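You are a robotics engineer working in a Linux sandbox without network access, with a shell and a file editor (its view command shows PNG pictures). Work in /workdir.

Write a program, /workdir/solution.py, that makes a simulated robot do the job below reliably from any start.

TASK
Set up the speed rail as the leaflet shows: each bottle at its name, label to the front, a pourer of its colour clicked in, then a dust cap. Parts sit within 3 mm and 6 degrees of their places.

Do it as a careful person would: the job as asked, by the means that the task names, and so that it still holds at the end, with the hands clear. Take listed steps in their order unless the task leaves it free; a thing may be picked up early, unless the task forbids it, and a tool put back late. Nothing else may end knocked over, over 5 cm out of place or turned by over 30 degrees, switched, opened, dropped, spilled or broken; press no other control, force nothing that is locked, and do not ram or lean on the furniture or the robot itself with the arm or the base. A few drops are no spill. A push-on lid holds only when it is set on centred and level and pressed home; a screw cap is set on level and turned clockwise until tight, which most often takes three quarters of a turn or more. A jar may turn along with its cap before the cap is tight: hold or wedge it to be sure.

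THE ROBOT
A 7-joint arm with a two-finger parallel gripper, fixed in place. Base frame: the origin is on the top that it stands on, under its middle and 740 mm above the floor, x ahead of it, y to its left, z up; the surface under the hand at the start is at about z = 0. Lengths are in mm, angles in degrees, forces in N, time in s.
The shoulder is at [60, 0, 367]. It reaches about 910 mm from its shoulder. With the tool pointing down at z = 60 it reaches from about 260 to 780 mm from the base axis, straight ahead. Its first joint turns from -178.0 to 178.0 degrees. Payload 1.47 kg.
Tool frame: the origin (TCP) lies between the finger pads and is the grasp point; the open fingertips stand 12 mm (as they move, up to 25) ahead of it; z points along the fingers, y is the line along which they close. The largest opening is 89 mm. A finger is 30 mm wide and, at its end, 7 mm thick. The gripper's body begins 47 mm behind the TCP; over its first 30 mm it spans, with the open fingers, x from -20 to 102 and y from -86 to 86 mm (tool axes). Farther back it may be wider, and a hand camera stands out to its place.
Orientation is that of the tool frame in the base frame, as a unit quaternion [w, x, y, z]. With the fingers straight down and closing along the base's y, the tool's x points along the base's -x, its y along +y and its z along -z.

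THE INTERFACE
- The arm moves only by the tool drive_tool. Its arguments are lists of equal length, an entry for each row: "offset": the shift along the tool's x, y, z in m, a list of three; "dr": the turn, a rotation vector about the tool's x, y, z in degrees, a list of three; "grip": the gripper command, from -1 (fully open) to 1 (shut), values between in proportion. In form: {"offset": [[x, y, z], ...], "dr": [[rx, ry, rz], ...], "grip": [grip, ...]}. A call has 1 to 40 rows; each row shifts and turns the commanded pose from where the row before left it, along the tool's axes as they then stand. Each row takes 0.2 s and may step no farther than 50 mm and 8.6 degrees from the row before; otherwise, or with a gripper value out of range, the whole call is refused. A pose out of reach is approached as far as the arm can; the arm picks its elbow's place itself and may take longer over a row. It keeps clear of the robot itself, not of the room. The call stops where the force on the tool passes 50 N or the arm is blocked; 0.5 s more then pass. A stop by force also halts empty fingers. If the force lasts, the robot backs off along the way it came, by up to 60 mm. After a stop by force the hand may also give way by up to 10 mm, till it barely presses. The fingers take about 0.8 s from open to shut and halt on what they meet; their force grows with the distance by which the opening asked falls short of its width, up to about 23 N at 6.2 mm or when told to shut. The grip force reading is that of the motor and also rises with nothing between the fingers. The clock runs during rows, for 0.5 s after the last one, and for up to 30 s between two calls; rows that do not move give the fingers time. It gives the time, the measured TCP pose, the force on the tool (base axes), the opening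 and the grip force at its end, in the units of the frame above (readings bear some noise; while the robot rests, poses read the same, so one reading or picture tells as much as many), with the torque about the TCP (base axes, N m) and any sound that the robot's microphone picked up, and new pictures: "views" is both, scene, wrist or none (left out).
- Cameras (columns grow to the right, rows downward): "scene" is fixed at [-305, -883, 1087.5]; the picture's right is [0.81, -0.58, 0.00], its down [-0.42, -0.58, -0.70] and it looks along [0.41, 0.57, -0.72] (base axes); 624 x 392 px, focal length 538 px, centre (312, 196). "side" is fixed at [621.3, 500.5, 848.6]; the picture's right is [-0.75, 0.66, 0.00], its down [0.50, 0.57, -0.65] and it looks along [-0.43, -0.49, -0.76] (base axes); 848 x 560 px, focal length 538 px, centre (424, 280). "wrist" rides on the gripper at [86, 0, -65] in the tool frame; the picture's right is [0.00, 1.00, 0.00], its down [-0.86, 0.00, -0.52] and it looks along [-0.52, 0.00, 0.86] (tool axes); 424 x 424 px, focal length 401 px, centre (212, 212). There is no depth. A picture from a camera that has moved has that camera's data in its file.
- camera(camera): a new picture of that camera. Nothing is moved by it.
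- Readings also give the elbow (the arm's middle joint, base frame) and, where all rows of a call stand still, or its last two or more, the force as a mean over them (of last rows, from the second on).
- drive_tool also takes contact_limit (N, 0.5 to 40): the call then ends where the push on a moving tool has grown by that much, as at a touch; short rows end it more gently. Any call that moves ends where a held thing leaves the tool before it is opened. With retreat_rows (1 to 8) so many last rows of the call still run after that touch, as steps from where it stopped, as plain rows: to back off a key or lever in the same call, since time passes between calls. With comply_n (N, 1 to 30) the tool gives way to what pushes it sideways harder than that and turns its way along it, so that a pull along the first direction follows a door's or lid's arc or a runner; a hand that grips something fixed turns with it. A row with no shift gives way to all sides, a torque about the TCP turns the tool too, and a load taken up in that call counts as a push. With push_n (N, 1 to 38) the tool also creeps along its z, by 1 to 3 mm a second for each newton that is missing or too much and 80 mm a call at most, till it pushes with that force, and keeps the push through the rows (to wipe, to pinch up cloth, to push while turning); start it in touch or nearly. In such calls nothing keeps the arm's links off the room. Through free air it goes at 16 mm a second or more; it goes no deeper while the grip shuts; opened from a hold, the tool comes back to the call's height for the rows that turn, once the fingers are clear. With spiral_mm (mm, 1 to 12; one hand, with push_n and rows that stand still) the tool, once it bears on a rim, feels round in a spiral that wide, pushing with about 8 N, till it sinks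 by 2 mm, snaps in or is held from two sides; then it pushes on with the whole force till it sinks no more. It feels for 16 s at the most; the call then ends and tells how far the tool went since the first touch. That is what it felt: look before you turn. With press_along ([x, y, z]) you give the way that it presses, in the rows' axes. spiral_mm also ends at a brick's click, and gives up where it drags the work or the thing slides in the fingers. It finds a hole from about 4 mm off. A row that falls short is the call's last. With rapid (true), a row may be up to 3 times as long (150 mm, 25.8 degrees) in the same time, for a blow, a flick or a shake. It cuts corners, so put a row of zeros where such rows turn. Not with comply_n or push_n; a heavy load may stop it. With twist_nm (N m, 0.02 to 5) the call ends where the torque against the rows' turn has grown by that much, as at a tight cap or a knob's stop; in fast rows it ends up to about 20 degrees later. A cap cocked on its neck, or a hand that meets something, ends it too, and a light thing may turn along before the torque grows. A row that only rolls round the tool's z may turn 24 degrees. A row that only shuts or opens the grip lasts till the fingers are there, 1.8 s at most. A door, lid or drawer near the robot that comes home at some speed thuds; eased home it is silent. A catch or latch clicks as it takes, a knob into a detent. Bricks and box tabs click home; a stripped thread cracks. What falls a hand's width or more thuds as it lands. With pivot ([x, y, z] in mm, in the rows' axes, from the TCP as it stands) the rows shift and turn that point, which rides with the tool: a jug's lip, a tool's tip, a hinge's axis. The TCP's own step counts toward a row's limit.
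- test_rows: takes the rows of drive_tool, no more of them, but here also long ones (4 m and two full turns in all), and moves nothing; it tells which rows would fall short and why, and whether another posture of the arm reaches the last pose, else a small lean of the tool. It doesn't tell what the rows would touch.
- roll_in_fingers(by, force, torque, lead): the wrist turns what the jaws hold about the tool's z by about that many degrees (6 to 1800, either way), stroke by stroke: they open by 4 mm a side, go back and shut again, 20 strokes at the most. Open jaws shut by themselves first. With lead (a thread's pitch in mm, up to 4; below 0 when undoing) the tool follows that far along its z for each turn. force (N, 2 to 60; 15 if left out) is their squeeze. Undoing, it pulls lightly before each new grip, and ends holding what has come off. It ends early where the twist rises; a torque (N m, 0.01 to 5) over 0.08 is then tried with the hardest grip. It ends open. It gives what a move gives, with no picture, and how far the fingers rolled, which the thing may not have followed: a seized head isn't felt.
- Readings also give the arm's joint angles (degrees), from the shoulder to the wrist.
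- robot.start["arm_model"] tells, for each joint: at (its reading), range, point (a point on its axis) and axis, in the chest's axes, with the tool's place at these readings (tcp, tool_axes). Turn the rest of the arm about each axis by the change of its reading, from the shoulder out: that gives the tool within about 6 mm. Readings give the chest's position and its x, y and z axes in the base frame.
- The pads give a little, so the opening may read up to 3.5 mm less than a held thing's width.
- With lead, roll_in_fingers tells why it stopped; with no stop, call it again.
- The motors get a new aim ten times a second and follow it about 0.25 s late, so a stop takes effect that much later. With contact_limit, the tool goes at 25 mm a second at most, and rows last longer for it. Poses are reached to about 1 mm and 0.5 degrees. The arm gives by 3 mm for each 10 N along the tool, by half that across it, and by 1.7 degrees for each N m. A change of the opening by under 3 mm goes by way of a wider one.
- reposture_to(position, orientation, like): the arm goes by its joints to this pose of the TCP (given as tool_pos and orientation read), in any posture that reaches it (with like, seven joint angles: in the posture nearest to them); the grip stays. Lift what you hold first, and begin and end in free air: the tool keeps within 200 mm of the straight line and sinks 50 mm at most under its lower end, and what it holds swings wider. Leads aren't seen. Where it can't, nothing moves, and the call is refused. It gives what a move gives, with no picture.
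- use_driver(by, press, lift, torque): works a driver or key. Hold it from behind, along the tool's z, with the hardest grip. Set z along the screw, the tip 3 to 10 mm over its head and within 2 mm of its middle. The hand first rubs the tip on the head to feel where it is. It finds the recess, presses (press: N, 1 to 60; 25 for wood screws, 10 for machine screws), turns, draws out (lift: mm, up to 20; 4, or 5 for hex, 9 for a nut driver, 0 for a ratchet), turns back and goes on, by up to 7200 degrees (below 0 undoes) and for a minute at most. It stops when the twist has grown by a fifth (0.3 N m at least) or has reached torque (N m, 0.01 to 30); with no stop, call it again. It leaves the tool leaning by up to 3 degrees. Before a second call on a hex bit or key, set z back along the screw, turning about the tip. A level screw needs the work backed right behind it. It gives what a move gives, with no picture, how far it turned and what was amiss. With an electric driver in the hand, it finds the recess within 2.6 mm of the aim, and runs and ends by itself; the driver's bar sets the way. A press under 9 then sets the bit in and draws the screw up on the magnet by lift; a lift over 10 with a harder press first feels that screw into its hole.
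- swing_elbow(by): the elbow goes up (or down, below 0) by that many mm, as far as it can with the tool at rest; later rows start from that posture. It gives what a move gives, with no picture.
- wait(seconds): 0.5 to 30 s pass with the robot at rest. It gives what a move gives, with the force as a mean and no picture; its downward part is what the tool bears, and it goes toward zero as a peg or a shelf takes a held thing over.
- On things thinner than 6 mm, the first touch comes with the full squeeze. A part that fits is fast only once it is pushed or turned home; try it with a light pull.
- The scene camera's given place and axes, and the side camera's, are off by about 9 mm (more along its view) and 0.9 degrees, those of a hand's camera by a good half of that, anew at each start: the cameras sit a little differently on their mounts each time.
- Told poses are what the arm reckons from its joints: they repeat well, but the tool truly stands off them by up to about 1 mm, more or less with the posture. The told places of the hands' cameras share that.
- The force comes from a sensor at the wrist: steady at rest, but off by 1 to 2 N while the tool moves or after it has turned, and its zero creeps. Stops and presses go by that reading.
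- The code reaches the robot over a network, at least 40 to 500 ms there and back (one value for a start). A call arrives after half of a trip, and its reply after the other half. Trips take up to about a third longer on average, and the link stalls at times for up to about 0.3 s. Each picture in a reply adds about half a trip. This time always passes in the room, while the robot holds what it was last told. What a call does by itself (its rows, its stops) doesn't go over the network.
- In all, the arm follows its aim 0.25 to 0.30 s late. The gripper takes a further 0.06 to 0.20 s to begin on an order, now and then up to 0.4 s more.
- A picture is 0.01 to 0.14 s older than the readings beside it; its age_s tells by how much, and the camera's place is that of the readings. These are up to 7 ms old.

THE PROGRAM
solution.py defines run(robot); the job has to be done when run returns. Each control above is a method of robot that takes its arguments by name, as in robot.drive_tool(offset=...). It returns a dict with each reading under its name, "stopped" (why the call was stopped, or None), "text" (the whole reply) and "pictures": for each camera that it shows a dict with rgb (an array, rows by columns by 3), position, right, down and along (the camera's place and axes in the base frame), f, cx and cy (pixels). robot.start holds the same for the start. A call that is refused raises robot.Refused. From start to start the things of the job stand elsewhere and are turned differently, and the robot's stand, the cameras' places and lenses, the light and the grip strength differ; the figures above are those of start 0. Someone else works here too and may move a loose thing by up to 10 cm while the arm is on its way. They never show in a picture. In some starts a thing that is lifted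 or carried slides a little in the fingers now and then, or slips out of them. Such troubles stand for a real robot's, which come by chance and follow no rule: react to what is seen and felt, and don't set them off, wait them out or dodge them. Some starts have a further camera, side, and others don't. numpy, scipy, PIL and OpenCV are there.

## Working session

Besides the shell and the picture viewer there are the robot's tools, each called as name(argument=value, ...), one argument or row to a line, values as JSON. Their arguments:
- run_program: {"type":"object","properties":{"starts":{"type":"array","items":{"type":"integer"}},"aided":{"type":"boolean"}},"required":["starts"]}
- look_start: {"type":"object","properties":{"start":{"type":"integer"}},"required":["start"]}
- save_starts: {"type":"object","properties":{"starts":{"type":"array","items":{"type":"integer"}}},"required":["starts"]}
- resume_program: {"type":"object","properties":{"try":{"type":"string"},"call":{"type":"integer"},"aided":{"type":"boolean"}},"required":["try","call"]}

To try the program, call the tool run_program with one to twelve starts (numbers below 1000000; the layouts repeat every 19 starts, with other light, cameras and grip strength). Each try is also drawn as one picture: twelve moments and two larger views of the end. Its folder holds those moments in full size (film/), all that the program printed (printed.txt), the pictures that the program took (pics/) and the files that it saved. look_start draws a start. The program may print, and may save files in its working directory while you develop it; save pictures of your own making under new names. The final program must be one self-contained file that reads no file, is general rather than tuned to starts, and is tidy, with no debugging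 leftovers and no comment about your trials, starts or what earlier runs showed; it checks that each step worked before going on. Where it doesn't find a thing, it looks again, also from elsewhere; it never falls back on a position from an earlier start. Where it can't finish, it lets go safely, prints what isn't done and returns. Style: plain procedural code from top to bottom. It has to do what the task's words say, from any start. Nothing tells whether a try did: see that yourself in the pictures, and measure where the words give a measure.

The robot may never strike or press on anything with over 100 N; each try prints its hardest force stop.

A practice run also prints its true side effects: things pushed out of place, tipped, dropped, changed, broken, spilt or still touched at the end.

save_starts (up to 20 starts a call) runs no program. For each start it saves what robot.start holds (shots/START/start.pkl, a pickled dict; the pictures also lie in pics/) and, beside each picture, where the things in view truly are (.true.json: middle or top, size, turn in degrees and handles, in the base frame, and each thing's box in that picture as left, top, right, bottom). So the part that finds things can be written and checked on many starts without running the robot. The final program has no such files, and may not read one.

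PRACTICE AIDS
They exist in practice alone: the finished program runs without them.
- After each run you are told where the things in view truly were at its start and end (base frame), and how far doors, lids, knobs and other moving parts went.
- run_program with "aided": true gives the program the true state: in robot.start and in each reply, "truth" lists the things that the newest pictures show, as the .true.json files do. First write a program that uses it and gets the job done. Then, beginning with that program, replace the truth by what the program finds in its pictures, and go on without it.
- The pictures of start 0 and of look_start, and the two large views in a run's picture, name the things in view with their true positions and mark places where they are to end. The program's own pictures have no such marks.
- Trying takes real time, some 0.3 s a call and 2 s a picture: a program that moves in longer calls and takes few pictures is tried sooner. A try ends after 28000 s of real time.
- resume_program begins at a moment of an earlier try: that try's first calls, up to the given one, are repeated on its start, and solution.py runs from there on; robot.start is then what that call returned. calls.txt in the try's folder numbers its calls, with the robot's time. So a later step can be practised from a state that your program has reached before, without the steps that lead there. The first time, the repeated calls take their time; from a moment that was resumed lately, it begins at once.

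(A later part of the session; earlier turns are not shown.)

```bash
cd /workdir; sed -n 230,480p dev/p1_vision.py
```

```text
            points = np.concatenate([
                middles[:, None] + axes[:, None] * lengthways * max(half + m * radius, 0)
                + (side[:, None] * sideways + end[:, None] * endways) * radius * (1 + m) for m in margins], 1)
            pixels = project(view, points)
            free = sample(view['free'], pixels)
            means.append((sample(fit, pixels) * free).sum(1) / (free.sum(1) + 1e-6))
            shares.append(free.mean(1))
        crossing = middles + sight * np.maximum(90 - middles[:, 2:], 0) / np.maximum(sight[:, 2:], 0.1)
        weight = ramp(np.minimum(*shares), 0.4, 0.9) * (box_distance(crossing, PLATE) > 5)
        total, count = total + weight * (means[0] - means[1]), count + weight
    return total / count


def search(kind, colour, views, around=SHOULDER, radius=800.0):
    """Likely parts of that kind and colour within the radius, standing or lying; the best first."""
    low, high, girth = SHAPES[kind]['core']
    steps = np.arange(-radius, radius + 1, girth / 3)
    grid = np.stack(np.meshgrid(steps, steps, [0.0], indexing='ij'), -1).reshape(-1, 3)
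    grid = grid[span(grid) <= radius] + at_height(around, 0)
    grid = grid[box_distance(grid + 50 * UP, PLATE) > -15]
    guesses = []
    floors = [3.0] if kind == 'bottle' else [1.0, TRAY_SIZE[2]]
    on_rail = RAIL_SIZE[2] * (box_distance(grid + UP, rail_box(room['rail'])) < 0)
    stances = [((low + high) / 2, [UP]), (girth + on_rail, toward(np.arange(0, 180, 10.0)))]
    for height, axes in [(floor + height, axes) for floor in floors for height, axes in stances]:
        middles = at_height(grid, height)
        total, count = 0, 0.15
        for view in views:
            size = girth * view['scale']
            fit = colour_map(view, kind, colour, axes[0][2]) * view['free']
            blob = ndimage.uniform_filter(fit, int(size)) - 0.8 * ndimage.uniform_filter(fit, int(6 * size))
            pixels = project(view, middles)
            total, count = total + sample(blob, pixels), count + sample(view['free'], pixels)
        likely = np.argsort(-total / count)[:1200]
        middles = middles[likely[(total / count)[likely] > 0.15]]
        for axis in axes:
            scores = colour_scores(kind, colour, middles, np.tile(axis, (len(middles), 1)), views)
            guesses += [(score, place, axis) for score, place in zip(scores, middles) if score > 0.25]
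    found = []
    for score, place, axis in sorted(guesses, key=lambda guess: -guess[0]):
        if len(found) == (40 if kind == 'cap' else 8) or (found and kind != 'cap' and score < found[0]['score'] / 2):
            break
        if all(span(place - middle(part)) > 2.2 * girth or abs(place[2] - middle(part)[2]) > 0.1 for part in found):
            found.append(dict(kind=kind, colour=colour, foot=place - axis * (low + high) / 2, axis=axis, score=score))
    return found


def outline(part, eye):
    """Points on the part's edges that the eye can see, with their tangents."""
    shape, axis = SHAPES[part['kind']], part['axis']
    heights, radii = np.array(shape['solid']).T
    eye_height = (eye - part['foot']) @ axis
    near = unit(eye - part['foot'] - eye_height * axis)
    frame = np.array([near, np.cross(axis, near), axis])
    eye = frame @ (eye - part['foot'])
    points, tangents = [], []
    for height, radius in shape['rims'] + (shape['sole'] if tilt(part) > 30 else []):
        rays = toward(np.linspace(0, 360, int(2.4 * radius), endpoint=False))
        points.append(radius * rays + height * UP)
        tangents.append(np.cross(UP, rays))
    for low, low_radius, high, high_radius in shape['flanks'] + (shape['shank'] if tilt(part) > 30 else []):
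        z, r = np.linspace([low, low_radius], [high, high_radius], 3 + int((high - low) / 6)).T
        taper = (r[-1] - r[0]) / (high - low)
        cosine = (r + taper * (eye[2] - z)) / max(eye[0], 1e-6)
        grazed = np.abs(cosine) < 0.9
        for side in (-1, 1):
            rays = toward(side * np.degrees(np.arccos(cosine[grazed])))
            points.append(r[grazed, None] * rays + z[grazed, None] * UP)
            tangents.append(UP + taper * rays)
    points, tangents = np.concatenate(points), np.concatenate(tangents)
    way = points[:, None] + unit(eye - points)[:, None] * np.geomspace(1, 60, 16)[:, None]
    seen = (span(way) > np.interp(way[..., 2], heights, radii, left=0, right=0) - 0.15).all(1)
    return part['foot'] + points[seen] @ frame, tangents[seen] @ frame


def freedoms(shifts, turns, frame=np.eye(3)):
    """The ways in which a part may be off, each as large as is likely, along and about a frame's axes."""
    return np.diag(np.append(shifts, turns).astype(float)) @ np.kron(np.eye(2), frame.T)


def refine(part, views, ways, slack=5.0):
    """The part moved so that its outline lies on the pictures' edges; 'support' is the share that does."""
    centre, amounts = middle(part), np.zeros(len(ways))
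    for width in (None, None, 2.0, 1.5, 1.0, 1.0):
        change = amounts @ ways
        spin = turn(change[3:])
        moved = dict(part, foot=centre + change[:3] + spin @ (part['foot'] - centre), axis=spin @ part['axis'])
        rows, gaps, trust, support = [np.zeros((0, len(ways)))], [[]], [[]], []
        for view in views:
            eye = camera_pose(view)[0]
            points, tangents = outline(moved, eye)
            free = sample(view['free'], project(view, points)) > 0.9
            if free.sum() < max(10, 0.2 * len(free)):
                continue
            points, tangents = points[free], tangents[free]
            reach = 0 if width else int(slack * view['f'] / np.linalg.norm(eye - centre)) + 1
            pixels, normals, strength = edge_profiles(view, points, tangents, reach + 4)
            shifts = np.mgrid[-reach:reach + 1, -reach:reach + 1].reshape(2, -1).T
            shifts = shifts[span(shifts) <= reach]
            columns = np.round(2 * (shifts @ normals.T + reach + 4)).astype(int)
            votes = np.sqrt(np.minimum(strength, 5))[np.arange(len(points)), columns].mean(1)
            shift = shifts[np.argmax(votes * (1 - 0.15 * span(shifts) / max(reach, 1)))]
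            offsets, weights = nearest_edges(strength, normals @ shift, width or 1.5)
            motions = ways[:, None, :3] + np.cross(np.radians(ways[:, None, 3:]), points - middle(moved))
            rows.append(((project(view, points + 0.01 * motions) - pixels) * normals).sum(2).T * 100)
            gaps.append(offsets)
            trust.append(weights)
            support.append(np.mean(weights * (np.abs(offsets) < 0.6 + 200 / np.linalg.norm(eye - centre))))
        rows, gaps, trust = np.concatenate(rows), np.concatenate(gaps), np.concatenate(trust)
        weights = trust
        for _ in range(4):
            step = np.linalg.solve(rows.T * weights @ rows + np.eye(len(ways)), rows.T * weights @ gaps - amounts)
            weights = trust / (1 + (gaps - rows @ step) ** 2)
        amounts = amounts + step
    moved['support'] = np.mean(support) if support else 0.0
    moved['score'] = colour_scores(part['kind'], part['colour'], middle(moved)[None], moved['axis'][None], views)[0]
    return moved


def settle(part, views, slack=5.0):
    """Refine a part that stands or lies at rest."""
    if tilt(part) < 30:
        return refine(part, views, freedoms([6, 6, 1.5], [0, 0, 0]), slack)
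    for _ in range(2):
        part = refine(part, views, freedoms([6, 6, 0.7], [0, 1.2, 8], turn(UP * bearing(part['axis']))), slack)
    return part


def merit(part):
    return part['score'] * part['support']


def spout_bearing(pourer, views):
    """The way that a lying pourer points, from its black cork to its spout."""
    side = unit(np.cross(pourer['axis'], UP))
    patch = np.array([z * pourer['axis'] + y * side for z in range(12, 24, 2) for y in (-5, -4, 4, 5)])
    ahead, behind = [sum(sample(view['rgb'], project(view, middle(pourer) + way * patch)).mean() for view in views)
                     for way in (1, -1)]
    return bearing(pourer['axis']) + 180 * (ahead < behind)


def fit_resting(guess, views):
    """The best pose near a rough guess, which doesn't tell which way a lying part points."""
    if tilt(guess) > 30 and guess['kind'] == 'pourer':
        ahead, half = spout_bearing(guess, views), np.linalg.norm(middle(guess) - guess['foot'])
        axes = [unit(toward(ahead + skew) + rise * UP) for rise in (0, 0.36) for skew in (-8, 0, 8)]
        return max((settle(dict(guess, foot=middle(guess) - half * axis, axis=axis), views) for axis in axes), key=merit)
    if tilt(guess) > 30 and guess['kind'] == 'bottle':
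        parts = [settle(part, views, slack) for part in (guess, end_for_end(guess)) for slack in (7, 15)]
        return max(parts + [settle(end_for_end(part), views) for part in parts], key=merit)
    return settle(guess, views, 15 if guess['kind'] == 'bottle' else 5)


def nearest_views(part, views):
    return sorted(views, key=lambda view: np.linalg.norm(project(view, middle(part)) - view['centre']))[:3]


def fit_leaning(guess, views):
    """The best pose near a guess for a part that may lean on something: first by its colour, then by its edges."""
    low, high, girth = SHAPES[guess['kind']]['core']
    centres, axes, chance = middle(guess)[None], guess['axis'][None], np.random.default_rng(0)
    for spread in (0.6, 0.4, 0.25, 0.15):
        parents = chance.integers(len(axes), size=500)
        centres = centres[parents] + spread * girth * chance.normal(size=(500, 3))
        axes = unit(axes[parents] + spread * chance.normal(size=(500, 3)))
        best = np.argsort(-colour_scores(guess['kind'], guess['colour'], centres, axes, views))[:15]
        centres, axes = centres[best], axes[best]
    parts = [dict(guess, foot=centre - axis * (low + high) / 2, axis=axis) for centre, axis in zip(centres, axes)]
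    for keep in (5, 2, 1):
        parts += [end_for_end(part) for part in parts]
        parts = [refine(part, views, freedoms([6, 6, 6], [8, 8, 8]), 3 + girth / 6) for part in parts]
        parts = sorted(parts, key=merit, reverse=True)[:keep]
    return parts[0]


def find(kind, colour, views, around=SHOULDER, radius=800.0):
    """The parts of that kind and colour which the views show within the radius; the surest first."""
    guesses = search(kind, colour, views, around, radius)
    parts = [fit_resting(guess, nearest_views(guess, views)) for guess in guesses]
    if parts and max(parts, key=merit)['support'] < 0.7:
        leaning = fit_leaning(guesses[0], nearest_views(guesses[0], views))
        if leaning['support'] > max(parts, key=merit)['support'] + 0.1:
            parts.append(leaning)
    found = []
    for part in sorted(parts, key=merit, reverse=True):
        if merit(part) < SHAPES[kind]['least'] or any(span(middle(part) - middle(other)) < 18 for other in found):
            continue
        rivals = [colour_scores(kind, rival, middle(part)[None], part['axis'][None], views)[0]
                  for rival in COLOURS if rival != colour]
        if kind == 'cap' or part['score'] > max(rivals):
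            found.append(part)
    return found


def label_bearing(bottle, views):
    """The way that a standing bottle's label faces, and whether an edge of it was seen to make that exact."""
    angles = np.arange(0, 360, 0.5)
    rings = bottle['foot'] + 26.1 * toward(angles) + np.array([81, 86, 90, 92, 94, 99, 101])[:, None, None] * UP
    evidence, edges = np.zeros(len(angles)), []
    for view in views:
        eye, pixels = camera_pose(view)[0], project(view, rings)
        off = wrap(angles - bearing(eye - bottle['foot']))
        paleness = (sample(view['rgb'], pixels) / room['white']).min(2)
        paper = ramp(paleness[3:5].mean(0) - paleness[5:].mean(0), 0.08, 0.22)
        seen = (np.abs(off) < 56) * sample(view['free'], pixels).min(0) * (sight_gap(rings[1], eye, [bottle]) > 1)
        evidence += seen * (paper - 0.5)
        slope = ndimage.gaussian_filter1d(paleness[:5].mean(0), 3, order=1, mode='wrap')
        edges.append((off, slope * seen, ndimage.minimum_filter1d(seen, 49, mode='wrap') > 0.9))
    votes = ndimage.uniform_filter1d(evidence, int(4 * LABEL_HALF_ANGLE), mode='wrap')
    votes = ndimage.gaussian_filter1d(votes, 3, mode='wrap') + 0.1 * ndimage.gaussian_filter1d(votes, 100, mode='wrap')
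    if 'facing' in bottle:
        votes += 0.02 * np.cos(np.radians(angles - bottle['facing']))
    rough = angles[votes.argmax()]
    errors, weights = [], []
    for off, slope, plain in edges:
        for side in (-1, 1):
            miss = wrap(angles - rough - side * LABEL_HALF_ANGLE)
            k = np.argmax(-side * slope * (np.abs(miss) < 8))
            if -side * slope[k] > 0.015 and abs(miss[k]) < 7 and plain[k]:
                errors.append(miss[k])
                weights.append(np.cos(np.radians(off[k])) ** 4)
    return (rough + np.average(errors, weights=weights), True) if errors else (rough, False)


def bore_darkness(cap, way, views):
    """How surely one end of a cap is its bore (1), which holds a deep shadow, or its closed end (-1)."""
    end, votes = middle(cap) + way * 20.5 * cap['axis'], 0.0
    disc = np.concatenate([radius * toward(np.arange(0, 360, 20.0))[:, :2] for radius in (1.5, 3, 4.5, 6)])
    for view in views:
        eye = camera_pose(view)[0]
        sight = unit(eye - end)
        if sight_gap(end[None], eye, [cap])[0] > 0:
            side = unit(np.cross(sight, cap['axis']))
            top = np.cross(cap['axis'], side)
            face, flank = [np.percentile(sample(view['rgb'], project(view, spots)).mean(1), 10) for spots in (
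                end + disc @ [side, top], middle(cap) + 8 * top + disc @ [side, 2 * cap['axis']])]
            votes += (2 * ramp(face / (flank + 0.1), 0.55, 0.27) - 1) * ramp(way * sight @ cap['axis'], 0.25, 0.6)
    return np.clip(votes, -1, 1)


def looks_black(cap, view):
    """Whether the view shows nothing but black where the cap would hide the steel spout."""
    side = unit(np.cross(cap['axis'], camera_pose(view)[0] - cap['foot']))
    pixels = project(view, np.array([cap['foot'] + z * cap['axis'] + y * side
                                     for z in range(6, 32, 2) for y in range(-4, 5)]))
    light = (sample(view['rgb'], pixels) / room['white']).max(1)
    return sample(view['free'], pixels).mean() > 0.8 and np.median(light) < 0.45 and np.ptp(light) < 0.25
```

```bash
cd /workdir; cat dev/p2_motion.py
```

```text
# ---------------------------------------------------------------- where the arm can go

def posture(places, rotations):
    """For tool poses, with the elbow up: joint angles, elbow, wrist, and the room left (below 0: none; 1: ample)."""
    upper_arm, forearm, crook_length, hand_length = 297.7, 351.2, 76.0, 247.0
    pointing = rotations[:, :, 2]
    heel = places - hand_length * pointing - SHOULDER
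    along = toward(bearing(heel))
    for _ in range(6):
        hinge = unit(np.cross(along, pointing))
        crook = np.cross(pointing, hinge)
        wrist = heel - crook_length * crook
        stretch, out = np.linalg.norm(wrist, axis=1), toward(bearing(wrist))
        spread = (upper_arm ** 2 + stretch ** 2 - forearm ** 2) / (2 * upper_arm * stretch)
        rise = np.arctan2(span(wrist), wrist[:, 2]) - np.arccos(np.clip(spread, -1, 1))
        elbow = upper_arm * (np.sin(rise)[:, None] * out + np.cos(rise)[:, None] * UP)
        slope = np.arctan2(((wrist - elbow) * out).sum(1), (wrist - elbow)[:, 2]) + np.radians(12.75)
        along = np.sin(slope)[:, None] * out + np.cos(slope)[:, None] * UP
    shoulder = np.degrees(rise) - 10.16
    joints = np.column_stack([
        bearing(wrist), shoulder, 0 * rise, np.degrees(slope) - shoulder, angle_about(along, np.cross(UP, out), hinge),
        angle_about(hinge, along, pointing), angle_about(pointing, crook, rotations[:, :, 0])])
    slack = np.min([(stretch - 140) / 40, (645 - stretch) / 40, (joints[:, 5] - 8) / 25, (150 - joints[:, 5]) / 25,
                    (168 - np.abs(joints[:, 6])) / 25, (115 - np.abs(joints[:, 4])) / 35,
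                    (108 - joints[:, 0]) / 10, ((wrist * toward(bearing(heel))).sum(1) - 60) / 60,
                    (span(places + rotations @ EYE - SHOULDER) - 125) / 40, (span(places - SHOULDER) - 110) / 30], 0)
    return joints, elbow + SHOULDER, wrist + SHOULDER, slack


def hand_balls(opening):
    """Spheres (x, y, z, radius) in the tool's axes: those of the fingertips, and those of the rest of the hand."""
    tip, half = finger_reach(opening), opening / 2
    tips, rest = [], [(86, 0, -68, 24), (68, 0, -92, 14), (48, 0, -115, 14), (-46, 0, -105, 30),
                      (0, 0, -105, 44), (0, 0, -150, 48), (0, 0, -200, 55), (0, 0, -250, 65)]
    for side in (-1, 1):
        tips += [(x, side * (half + 3.5), tip - z, 4) for x in (-12, -4, 4, 12) for z in (3, 12)]
        tips += [(x, side * (half + 8), tip - z, 8) for x in (-9, 9) for z in (24, 36)]
        rest += [(0, side * (half + 15), tip - 52, 16), (0, side * (0.6 * half + 40), -60, 20), (0, side * 22, -72, 26)]
    return np.array(tips, float), np.array(rest, float)


def clearance(places, rotations, opening, skip=(), load=None, floor=None):
    """For tool poses, the least gap between the hand, forearm or load and the things in the room."""
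    tips, rest = hand_balls(opening)
    balls = np.concatenate([tips, rest] + ([balls_of(load)] if load else []))
    _, elbow, wrist, _ = posture(places, rotations)
    forearm = wrist[:, None] + (elbow - wrist)[:, None] * np.array([0, 0.2, 0.4])[:, None]
    centres = np.concatenate([places[:, None] + balls[:, :3] @ rotations.transpose(0, 2, 1), forearm], 1)
    radii = np.append(balls[:, 3], [75, 70, 70])
    gaps = room_distance(centres, skip) - radii
    heights = centres[..., 2] - radii
    return np.minimum(gaps.min(1), heights[:, len(tips):].min(1) if floor is None else heights.min(1) - floor)


def room_distance(points, skip=()):
    """How far points are from the robot's plate, the furnishings, the unseen space behind the leaflet and the parts."""
    boxes = [PLATE, POLE] + without(room['trays'], skip)
    if room['leaflet']:
        centre, axes, _ = room['leaflet']
        behind = turn(UP * bearing(axes[:, 1]))
        boxes += [room['leaflet'], (centre + 230 * behind[:, 0], behind, np.array([100, 420, 900]))]
    if room['rail'] is not None:
        boxes.append(rail_box(room['rail']))
    gaps = [box_distance(points, box) for box in boxes]
    for part in without(room['loose'] + list(room['seated'].values()), skip):
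        balls = balls_of(part)
        gaps.append((cdist(points.reshape(-1, 3), balls[:, :3]) - balls[:, 3]).min(1).reshape(points.shape[:-1]))
    return np.min(gaps, 0)


def sight_gap(points, eyes, skip):
    """How widely the lines of sight from the eyes to the points pass the things in the room."""
    way = points[:, None] + unit(eyes - points)[:, None] * np.arange(14, 220, 6.0)[:, None]
    return room_distance(way, skip).min(1)


def pose_costs(places, rotations, opening, skip=(), lifts=(0, 25, 55), margin=0.0):
    """How awkward each tool pose is, with the way straight down to it; infinite where it can't be taken."""
    slack = np.min([posture(places + lift * UP, rotations)[3] for lift in lifts], 0)
    gap = np.min([clearance(places + lift * UP, rotations, opening, skip) for lift in lifts], 0) - margin
    return np.where((slack > 0) & (gap > 0), 3 * ramp(slack, 1, 0) ** 2 + 4 * ramp(gap, 12, 0) ** 2, np.inf)


# ---------------------------------------------------------------- moving

def note(reply):
    """Take over the readings of a reply; the aim follows them where the arm did not arrive."""
    w, x, y, z = reply['orientation']
    place, rotation = np.array(reply['tool_pos'], float), Rotation.from_quat([x, y, z, w]).as_matrix()
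    hand.update(pose=(place, rotation), joints=np.array(reply['joint angles']), width=reply['grip_width'])
    hand['heard'] += str(reply.get('heard') or '')
    if reply['stopped'] or 'aim' not in hand or not is_at(*hand['aim'], 2.5):
        hand['aim'] = hand['pose']
    if hand['load'] and (hand['width'] < 5 or 'left the tool' in (reply['stopped'] or '')):
        kind, hand['load'], room['stale'] = hand['load']['kind'], None, True
        raise RuntimeError(f'the {kind} slipped out of the fingers')
    return reply


def is_at(place, rotation, tolerance):
    turned = Rotation.from_matrix(hand['pose'][1].T @ rotation).magnitude()
    return np.linalg.norm(hand['pose'][0] - place) < tolerance and np.degrees(turned) < tolerance / 2


def drive(robot, poses, step=45.0, **options):
    """Go through the poses along straight lines; tells whether the robot got through without a stop."""
    (place, rotation), rows = hand['aim'], []
    for goal, goal_rotation in poses:
        spin = Rotation.from_matrix(rotation.T @ goal_rotation).as_rotvec(degrees=True)
        count = int(max(np.linalg.norm(goal - place) / step, np.linalg.norm(spin) / 8.4)) + 1
        shift = (goal - place) / count
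        for _ in range(count):
            offset = shift @ rotation / 1000
            place, rotation = place + shift, rotation @ turn(spin / count)
            rows.append((offset.tolist(), (spin / count).tolist(), (place, rotation)))
    for first in range(0, len(rows), 40):
        offsets, spins, aims = zip(*rows[first:first + 40])
        hand['aim'] = aims[-1]
        if note(robot.drive_tool(offset=list(offsets), dr=list(spins), grip=[hand['grip']] * len(aims), **options))['stopped']:
            return False
        if not is_at(*aims[-1], 12):
            return False
    return True


def shift_by(robot, shift, **options):
    return drive(robot, [(hand['aim'][0] + shift, hand['aim'][1])], **options)


def set_opening(robot, opening):
    grip = float(np.clip(1 - 2 * opening / OPEN, -1, 1))
    if grip != hand['grip']:
        hand['grip'] = grip
        shift_by(robot, 0)


def route(place, rotation):
    """Poses that lead round the robot's column to the goal, raised over things and kept within reach."""
    ends, last_roll = [], posture(place[None], rotation[None])[0][0, 6]
    for p, r, roll in ((*hand['aim'], hand['joints'][6]), (place, rotation, last_roll)):
        ends.append([azimuth(p), span(p - SHOULDER), p[2], wrap(heading_of(r) - azimuth(p) + roll) - roll,
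                     lean_for(r[2]), -np.degrees(np.arcsin(r[2, 1]))])
    change = np.subtract(ends[1], ends[0])
    length = np.linalg.norm([np.radians(change[0]) * max(ends[0][1], ends[1][1], SWEEP_RADIUS), *change[1:3]])
    turning = np.linalg.norm([change[0] + change[3], *change[4:]])
    count = int(max(length / (26 if hand['load'] else 40), turning / 8)) + 2
    angle, radius, height, roll, lean, cant = np.linspace(*ends, count).T
    swept = np.abs(angle - angle[0])
    radius += np.clip(SWEEP_RADIUS - radius, 0, 7 * np.minimum(swept, swept[::-1]))
    rotations = attitude(angle + roll, np.minimum(lean, 28) if length > 120 else lean, cant)
    floor = max([70] + [160 for part in room['loose'] if part['kind'] == 'bottle'])
    for _ in range(30):
        places = polar(angle, radius, height)
        cramped = posture(places, rotations)[3] < 0
        low = clearance(places, rotations, hand['width'], load=hand['load'], floor=floor) < 12
        if not (cramped | low).any():
            break
        radius += np.clip(EASY_REACH - radius, -10, 10) * ndimage.maximum_filter1d(cramped | low & (height > 400), 3)
        height = np.minimum(height + 12 * ndimage.maximum_filter1d(low, 3), 540)
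        height = np.minimum(np.maximum.accumulate(height), np.maximum.accumulate(height[::-1])[::-1])
    poses = list(zip(places, rotations))
    return poses[int(np.allclose(places[0], hand['aim'][0])):count - int(np.allclose(places[-1], place))] + [(place, rotation)]


def twist():
    """How far each joint stands from the plain posture."""
    place, rotation = hand['pose']
    return hand['joints'] - posture(place[None], rotation[None])[0][0]


def reposture(robot, place, rotation, joints):
    try:
        reply = robot.reposture_to(position=place.tolist(), like=joints.tolist(),
                                   orientation=np.roll(Rotation.from_matrix(rotation).as_quat(), 1).tolist())
    except robot.Refused:
        return False
    hand['aim'] = place, rotation
    return not note(reply)['stopped']


def follow_route(robot, place, rotation):
    """Drive to a pose leg by leg. The elbow drifts along straight rows, so it is eased back after each leg."""
    poses = route(place, rotation)
    for first in range(0, len(poses), 6):
        if not drive(robot, poses[first:first + 6]):
            return False
        drift = np.abs(twist()[:3]).max()
        if drift > 18:
            reposture(robot, *hand['aim'], hand['joints'] - twist() * min(1, 30 / drift))
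    return True


def cross_over(robot, place, rotation):
    """Rise above everything and go by the joints to the plain posture over this pose; tells whether that worked."""
    place = at_height(place, max(place[2], CRUISE_HEIGHT))
    joints, _, _, slack = posture(place[None], rotation[None])
    if slack[0] < 0:
        return False
    if hand['aim'][0][2] < CRUISE_HEIGHT - 5:
        drive(robot, route(at_height(hand['aim'][0], CRUISE_HEIGHT), hand['aim'][1]))
    return hand['pose'][0][2] > CRUISE_HEIGHT - 30 and reposture(robot, place, rotation, joints[0])


def straighten_arm(robot):
    """Take the plain posture in the middle of the arm's range."""
    angle = np.clip(azimuth(hand['pose'][0]), -80, 80)
    for radius, height in ((390, 440), (450, 520), (330, 560)):
        place, rotation = polar(angle, radius, height), attitude(angle, 15)
        follow_route(robot, place, rotation)
        if cross_over(robot, place, rotation) and not is_twisted():
            return


def is_twisted():
    return np.abs(twist()[:3]).max() > 35


def travel(robot, place, rotation):
    """Go to a pose in free air; the empty hand goes far by the joints."""
    if not hand['load'] and (span(place - hand['pose'][0]) > 160 or is_twisted()):
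        cross_over(robot, place, rotation)
    if is_twisted():
        straighten_arm(robot)
    if not (is_at(place, rotation, 2) or follow_route(robot, place, rotation)):
        straighten_arm(robot)
        if not follow_route(robot, place, rotation):
            raise RuntimeError('the arm did not get to its goal')


def take_view(robot, distance):
    return make_view(robot.camera(camera='wrist')['pictures']['wrist'], *hand['pose'], hand['width'], distance)


def look_at(robot, targets, distance, headings, lean=0.0, skip=()):
    """A clear view from one of the headings onto its target, as nearly as can be at that distance and lean."""
    heading, extra_lean, extra = np.stack(np.meshgrid(
        headings[0] + np.arange(0, 360, 10.0), [0, 12, -10, -20, -30], [0, 60, 140]), -1).reshape(-1, 3).T
    aside = np.abs(wrap(heading[:, None] - headings))
    targets = np.broadcast_to(targets, (len(headings), 3))[aside.argmin(1)]
    rotations = attitude(heading, lean + extra_lean)
    eyes = targets - rotations @ GAZE * (distance + extra)[:, None]
    places = eyes - rotations @ EYE
    costs = pose_costs(places, rotations, hand['width'], lifts=(0,), margin=15)
    costs += aside.min(1) / 25 + np.abs(extra_lean) / 20 + extra / 70 + 5 * ramp(sight_gap(targets, eyes, skip), 9, -1)
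    best = costs.argmin()
    if np.isinf(costs[best]):
        raise RuntimeError('there is no place to look from')
    travel(robot, places[best], rotations[best])
    return take_view(robot, distance + extra[best])
```

```bash
cd /workdir; sed -n 1,300p dev/p3_steps.py
```

```text
# ---------------------------------------------------------------- taking stock

def survey(robot, pattern):
    """Views of the whole table; each pattern looks from other places."""
    radius, height, lean, shift = ((370, 520, -28, 0), (480, 450, -8, 6), (440, 480, -42, -12))[pattern]
    set_opening(robot, OPEN)
    views = []
    for angle in np.arange(-98, 99, 28) * (1 if azimuth(hand['pose'][0]) < 0 else -1) + shift:
        with suppress(RuntimeError):
            travel(robot, polar(angle, radius, height), attitude(angle, lean))
        views.append(take_view(robot, height + 70))
    return views


def measure_room(robot):
    """Find the rail, the leaflet and the camera's true mount; tells whether the rail was found."""
    views = []
    for pattern in range(3):
        views += survey(robot, pattern)
        room.update(white=table_white(views[:8]), mount=np.zeros(6))
        room.update(rail=find_rail(views), leaflet=find_leaflet(views))
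        if room['rail'] is None or not calibrate(views):
            continue
        list_parts(views)
        mouths, back = wells(room['rail']), room['rail'][2] + 90
        stations = [(mouths[1], 330, 70, 0), (mouths[1], 300, 0, 15), (mouths.mean(0), 360, 0, -10),
                    (mouths[4], 300, 0, 15), (mouths[4], 330, -70, 0)]
        close = []
        for target, distance, aside, lean in stations[::1 if hand['pose'][0][1] > 0 else -1]:
            with suppress(RuntimeError):
                close.append(look_at(robot, target, distance, [back + aside], lean))
        if calibrate(close + views):
            room['leaflet'] = find_leaflet(views) or room['leaflet']
            list_parts(views)
            room['trays'] = list_trays()
            return True
    return False


def is_same(part, other):
    alike = (part['kind'], part['colour']) == (other['kind'], other['colour'])
    return alike and (part['kind'] != 'cap' or span(middle(part) - middle(other)) < 15)


def list_parts(views):
    """Bring the list of the parts that are not yet in place up to date; what the views miss stays on it."""
    wanted = [(kind, colour_of(kind, well)) for kind in SHAPES for well in range(6) if (kind, well) not in room['seated']]
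    found = [part for sort in dict.fromkeys(wanted) for part in find(*sort, views)[:wanted.count(sort)]]
    missed = [part for part in room['loose'] if not any(is_same(part, other) for other in found)]
    room.update(loose=found + missed, views=views, stale=False)


def take_stock(robot, pattern):
    """Survey the table anew; what fell may also have shifted the rail or the leaflet."""
    views = survey(robot, pattern)
    if pattern == 0:
        calibrate(views, doubt=0.001)
        room['leaflet'] = find_leaflet(views) or room['leaflet']
    list_parts(views)


def list_trays():
    """The trays as boxes: each has a row of three pourers along one side and its caps along the other."""
    pourers, caps = [[part['foot'] for part in room['loose'] if part['kind'] == kind] for kind in ('pourer', 'cap')]
    trays = []
    for foot in pourers:
        beside = [other for other in pourers if abs(span(other - foot) - TRAY_PITCH) < 8]
        if len(beside) == 2 and caps:
            axes = turn(UP * bearing(beside[0] - beside[1]))
            inward = axes[:, 1] * np.sign(min(caps - foot, key=span) @ axes[:, 1])
            trays.append((at_height(foot + TRAY_ROW * inward, TRAY_SIZE[2] / 2), axes, TRAY_SIZE / 2))
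    return trays


def colour_of(kind, well):
    return 'black' if kind == 'cap' else COLOURS[well]


def locate(robot, kind, well):
    """The loose part that this well needs, freshly measured from two sides, and the views of it."""
    colour, patterns = colour_of(kind, well), [0, 1, 2]
    for _ in range(14):
        known = [part for part in room['loose'] if (part['kind'], part['colour']) == (kind, colour)]
        if patterns and (room['stale'] or not known):
            take_stock(robot, patterns.pop(0))
            continue
        if not known:
            break
        guess = min(known, key=lambda part: span(middle(part) - wells(room['rail'])[well]) + 1000 * (tilt(part) > 30))
        spot, standing = middle(guess), tilt(guess) < 30
        set_opening(robot, max(hand['width'], 45) if standing and kind != 'bottle' else OPEN)
        distance, aside = (310, 55) if kind == 'bottle' else (260, 35)
        aside *= -1 if hand['joints'][6] > 0 else 1
        views = [look_at(robot, spot, distance, [azimuth(spot) + side], skip=[guess]) for side in (aside, -aside)]
        room['loose'] = without(room['loose'], [guess])
        found = [part for part in find(kind, colour, views, spot, 30 if standing else 130)
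                 if not any(is_same(part, other) for other in room['loose'])]
        part = min(found, key=lambda part: span(middle(part) - spot), default=None)
        if part:
            room['loose'].append(part)
        if part and span(middle(part) - spot) < (12 if standing else 30):
            return part, views
        room['stale'] = not part
    return None, []


def point_closed_end_first(robot, cap, views):
    """Make a lying cap's axis run from its dark bore to its closed end; tells whether its ends could be told apart."""
    for lean in (15, 8, 22, None):
        ahead, behind = [bore_darkness(cap, way, views) for way in (1, -1)]
        if abs(ahead - behind) > 0.6 or lean is None:
            break
        ways = np.array([way for way, seen in ((1, ahead), (-1, behind)) if abs(seen) < 0.6] or [1, -1])[:, None]
        ends = middle(cap) + 20 * ways * cap['axis']
        views.append(look_at(robot, ends, 240, bearing(ways * cap['axis']), lean, [cap]))
    if ahead > behind:
        cap.update(end_for_end(cap))
    return abs(ahead - behind) > 0.3


def read_label(robot, bottle, views):
    """Note the way the label faces, looking from further sides; tells whether an edge of it came into plain view."""
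    for lean in (10, 0, -8, 15, None):
        bottle['facing'], exact = label_bearing(bottle, views)
        if exact or lean is None:
            return exact
        edges = bottle['facing'] + np.array([-1, 1]) * LABEL_HALF_ANGLE
        spots = bottle['foot'] + 26 * toward(edges) + 85 * UP
        views = views + [look_at(robot, spots, 250, edges + [-8, 8], lean, [bottle])]
        bottle.update(refine(bottle, views, freedoms([1, 1, 0.05], [0, 0, 0]), 4))


def free_spots(near):
    """Bare places on the table with room around them, the handiest first."""
    spots = polar(*np.mgrid[-100:101:4, 320:521:25].reshape(2, -1), 0.0)
    patches = spots[:, None] + np.concatenate([r * toward(np.arange(0, 360, 30.0)) for r in (20, 45, 70)])
    bare, seen = 0, 0.01
    for view in room['views']:
        pixels = project(view, patches)
        rgb, free = sample(view['rgb'], pixels) / room['white'], sample(view['free'], pixels)
        bare, seen = bare + free * (rgb.min(2) > 0.68) * (np.ptp(rgb, axis=2) < 0.045), seen + free
    worth = (np.minimum(room_distance(spots + 25 * UP), 130) - 0.12 * span(spots - near)
             - 500 * (bare / seen < 0.4).mean(1))
    return spots[np.argsort(-worth)[:25]]


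# ---------------------------------------------------------------- choosing a grasp

def grasp_poses(part, headings, lean, hold=None, aside=0.0):
    """Tool poses that put the pads round the part, and the part's width between them."""
    shape, rotations = SHAPES[part['kind']], attitude(headings, lean)
    if tilt(part) < 30:
        height, width = hold or shape['standing']
        return np.tile(part['foot'] + height * part['axis'], (len(headings), 1)), rotations, width
    height, width, depth = shape['lying']
    height, width = hold or (height, width)
    spot = part['foot'] + height * part['axis']
    lowest = finger_reach(width) * np.cos(np.radians(lean)) + 15 * abs(np.sin(np.radians(lean)))
    pad = [aside or np.clip(lean / 2, -12, 12), 0, finger_reach(width) - 4]
    return at_height(spot - rotations @ pad, max(spot[2] - depth, 2.5) + lowest), rotations, width


def upright_poses(load, foot, headings):
    """Tool poses that hold the load upright with its foot there."""
    rotations = attitude(headings, lean_for(load['axis']))
    return foot - rotations @ load['foot'], rotations


def seat_of(kind, well):
    below = room['seated'].get(('pourer', well)) or room['seated'].get(('bottle', well))
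    return at_height(below['foot'] if below and kind != 'bottle' else wells(room['rail'])[well], SHAPES[kind]['seat'])


def parts_in(well):
    return [part for (_, place), part in room['seated'].items() if place == well]


def plan_transfer(part, well, hold=None):
    """The best grasp that lets the part go straight to its seat: (pose, width, heading there), or None."""
    back, standing = room['rail'][2] + 90, tilt(part) < 30
    ring, skip = np.arange(-180, 180, 6.0), [part] + (room['trays'] if standing else [])
    headings = ring + part.get('facing', 0) if standing else np.array([bearing(-part['axis'])])
    leans = {18: 0, 10: 0.4, 27: 0.6, 0: 1} if standing else {-45: 0, -36: 0, -27: 0, -15: 0}
    if span(part['foot'] - seat_of(part['kind'], well)) < 10:
        skip += parts_in(well)
    best, plan = np.inf, None
    for lean, effort in leans.items():
        places, rotations, width = grasp_poses(part, headings, lean, hold)
        load = into_tool(part, places[0], rotations[0])
        if lean_for(load['axis']) > 66:
            continue
        costs = effort + pose_costs(places, rotations, width + GAPE, skip)[:, None] + np.abs(ring) / 90
        costs += pose_costs(*upright_poses(load, seat_of(part['kind'], well), back + ring), width + GAPE,
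                            skip + parts_in(well))
        costs += (np.abs(wrap(headings - azimuth(places))) / 400 + times_tried(places, rotations))[:, None]
        if 'facing' in part:
            askew = np.abs(wrap(part['facing'] + 180 + ring - headings[:, None]))
            costs += (askew > 1) * (4 + askew / 12)
        pick, put = np.unravel_index(costs.argmin(), costs.shape)
        if costs[pick, put] < best:
            best, plan = costs[pick, put], ((places[pick], rotations[pick]), width, back + ring[put])
    return plan


def plan_rearranging(part):
    """The best grasp of a lying part, to stand a bottle up or else to lay it elsewhere.

    Gives the pose, the part's width, the extra opening that a skew grasp needs, and whether it can be stood up.
    """
    ways, skews = np.repeat([180, 0], 5), np.tile([0, -12, 12, -24, 24], 2)
    options = []
    for rank, (height, width, across) in enumerate(SHAPES[part['kind']]['holds']):
        for lean, aside in product((-45, -38, -25, -12, 0, 8, 15, 22), (0, -10, 10) if across else (0,)):
            headings = bearing(part['axis']) + across + ways + skews
            places, rotations, _ = grasp_poses(part, headings, lean, (height, width), aside)
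            for place, rotation, way, skew in zip(places, rotations, ways, np.abs(skews)):
                stands = part['kind'] == 'bottle' and (rank, way, skew) == (0, 180, 0) and lean < -30
                cost = pose_costs(place[None], rotation[None], width + GAPE + skew / 2, [part])[0]
                cost += 5 * times_tried(place, rotation) + abs(aside) / 9
                cost += 0 if stands else 4 + rank + skew / 8 + abs(lean) / 50
                options.append((cost, ((place, rotation), width, skew / 2, stands)))
    cost, plan = min(options, key=lambda option: option[0])
    return plan if np.isfinite(cost) else None


def plan_shove(part):
    """A stroke of the shut fingers that shoves the part toward a free spot: (place, rotation, shift), or None."""
    centre, balls = middle(part), balls_of(part)
    goal, height = free_spots(centre)[0], max(min(centre[2], part['foot'][2]) - 7, 2.5)
    rotations = attitude(*np.mgrid[0:360:15, -30:31:10, -24:25:12].reshape(3, -1))
    tips = rotations[:, :, 2] * finger_reach(0) - np.outer(np.abs(rotations[:, 2, :2]) @ [15, 7], UP)
    strokes = product(toward(bearing(part['axis']) + np.arange(0, 360, 10.0)), (30, 70, 140))
    for way, length in sorted(strokes, key=lambda stroke: span(centre + stroke[0] * stroke[1] - goal)):
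        passage = balls[:, :3] + way * np.linspace(0, length, 8)[:, None, None]
        gaps = (room_distance(passage, [part]) - balls[:, 3]).min(1)
        if gaps.min() < min(gaps[0], 0) - 4:
            continue
        line = centre - np.outer(np.arange(150), way)
        behind = line[(span(line[:, None] - balls[:, :3]) < balls[:, 3] + 20).any(1)][-1]
        for aside in (0, -7, 7):
            start, shift = at_height(behind + aside * np.cross(UP, way), height), (length + 20) * way
            track = start + 4 * UP + np.outer(np.linspace(0, 1, 8), shift)
            if room_distance(track, [part]).min() < 7 or any(span(start - other) < 9 for other in room['strokes']):
                continue
            costs = sum(pose_costs(start - tips + share * shift, rotations, 0, [part] if share else [])
                        for share in (0, 0.5, 1))
            if np.isfinite(costs.min()):
                room['strokes'].append(start)
                return start - tips[costs.argmin()], rotations[costs.argmin()], shift
    return None


def plan_setting_down(upright):
    """A pose that puts the load on a free spot of the table: standing, or lying as suits the next grasp."""
    load, headings = hand['load'], np.arange(0, 360, 10.0)
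    rotations = attitude(headings, lean_for(load['axis'] if upright else hand['pose'][1][2]))
    feet, axes = rotations @ load['foot'], rotations @ load['axis']
    heights, radii = np.array(SHAPES[load['kind']]['solid']).T
    lowest = feet[0, 2] + (heights * axes[0, 2] - radii * span(axes[0])).min()
    options = []
    for rank, spot in enumerate(free_spots(hand['pose'][0])):
        places = at_height(spot - rotations @ middle(load), -lowest)
        costs = pose_costs(places, rotations, hand['width'] + GAPE) + rank / 15
        if not upright:
            costs += np.minimum(pose_costs(at_height(places, 30.0), attitude(bearing(-axes), -45), 60), 9)
        options.append((costs.min(), places[costs.argmin()], rotations[costs.argmin()]))
    cost, place, rotation = min(options, key=lambda option: option[0])
    if np.isinf(cost):
        raise RuntimeError('there is no free spot on the table')
    return place, rotation


def times_tried(places, rotations):
    """How often much the same grasps have already come to nothing."""
    return sum(((span(places - place) < 25) & (np.abs(rotations[..., 1] @ rotation[:, 1]) > 0.9)
                for place, rotation in room['grasps']), np.zeros(places.shape[:-1]))


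# ---------------------------------------------------------------- handling

def held():
    return out_of_tool(hand['load'], *hand['pose'])


def pick_up(robot, part, views, pose, width, wider=0.0):
    """Look once more from just above the part, then close the fingers on it."""
    place, rotation = pose
    set_opening(robot, width + GAPE + wider)
    travel(robot, place + 52 * UP, rotation)
    view = take_view(robot, 200)
    now = refine(part, [view], freedoms([3, 3, 0.05], [0, 0, 0]), 6)
    if now['support'] < 0.5 or span(now['foot'] - part['foot']) > 4.5:
        raise RuntimeError(f"the {part['kind']} is no longer where it was")
    now = settle(part, views + [view], 3)
    place = place + (middle(now) - middle(part)) * [1, 1, tilt(part) < 30]
    if not drive(robot, [(place + 40 * UP, rotation), (place, rotation)], contact_limit=6):
        if hand['pose'][0][2] > place[2] + 3:
            raise RuntimeError(f"the hand met something on its way down to the {part['kind']}")
        shift_by(robot, 3 * UP)
    load = into_tool(now, *hand['pose'])
```

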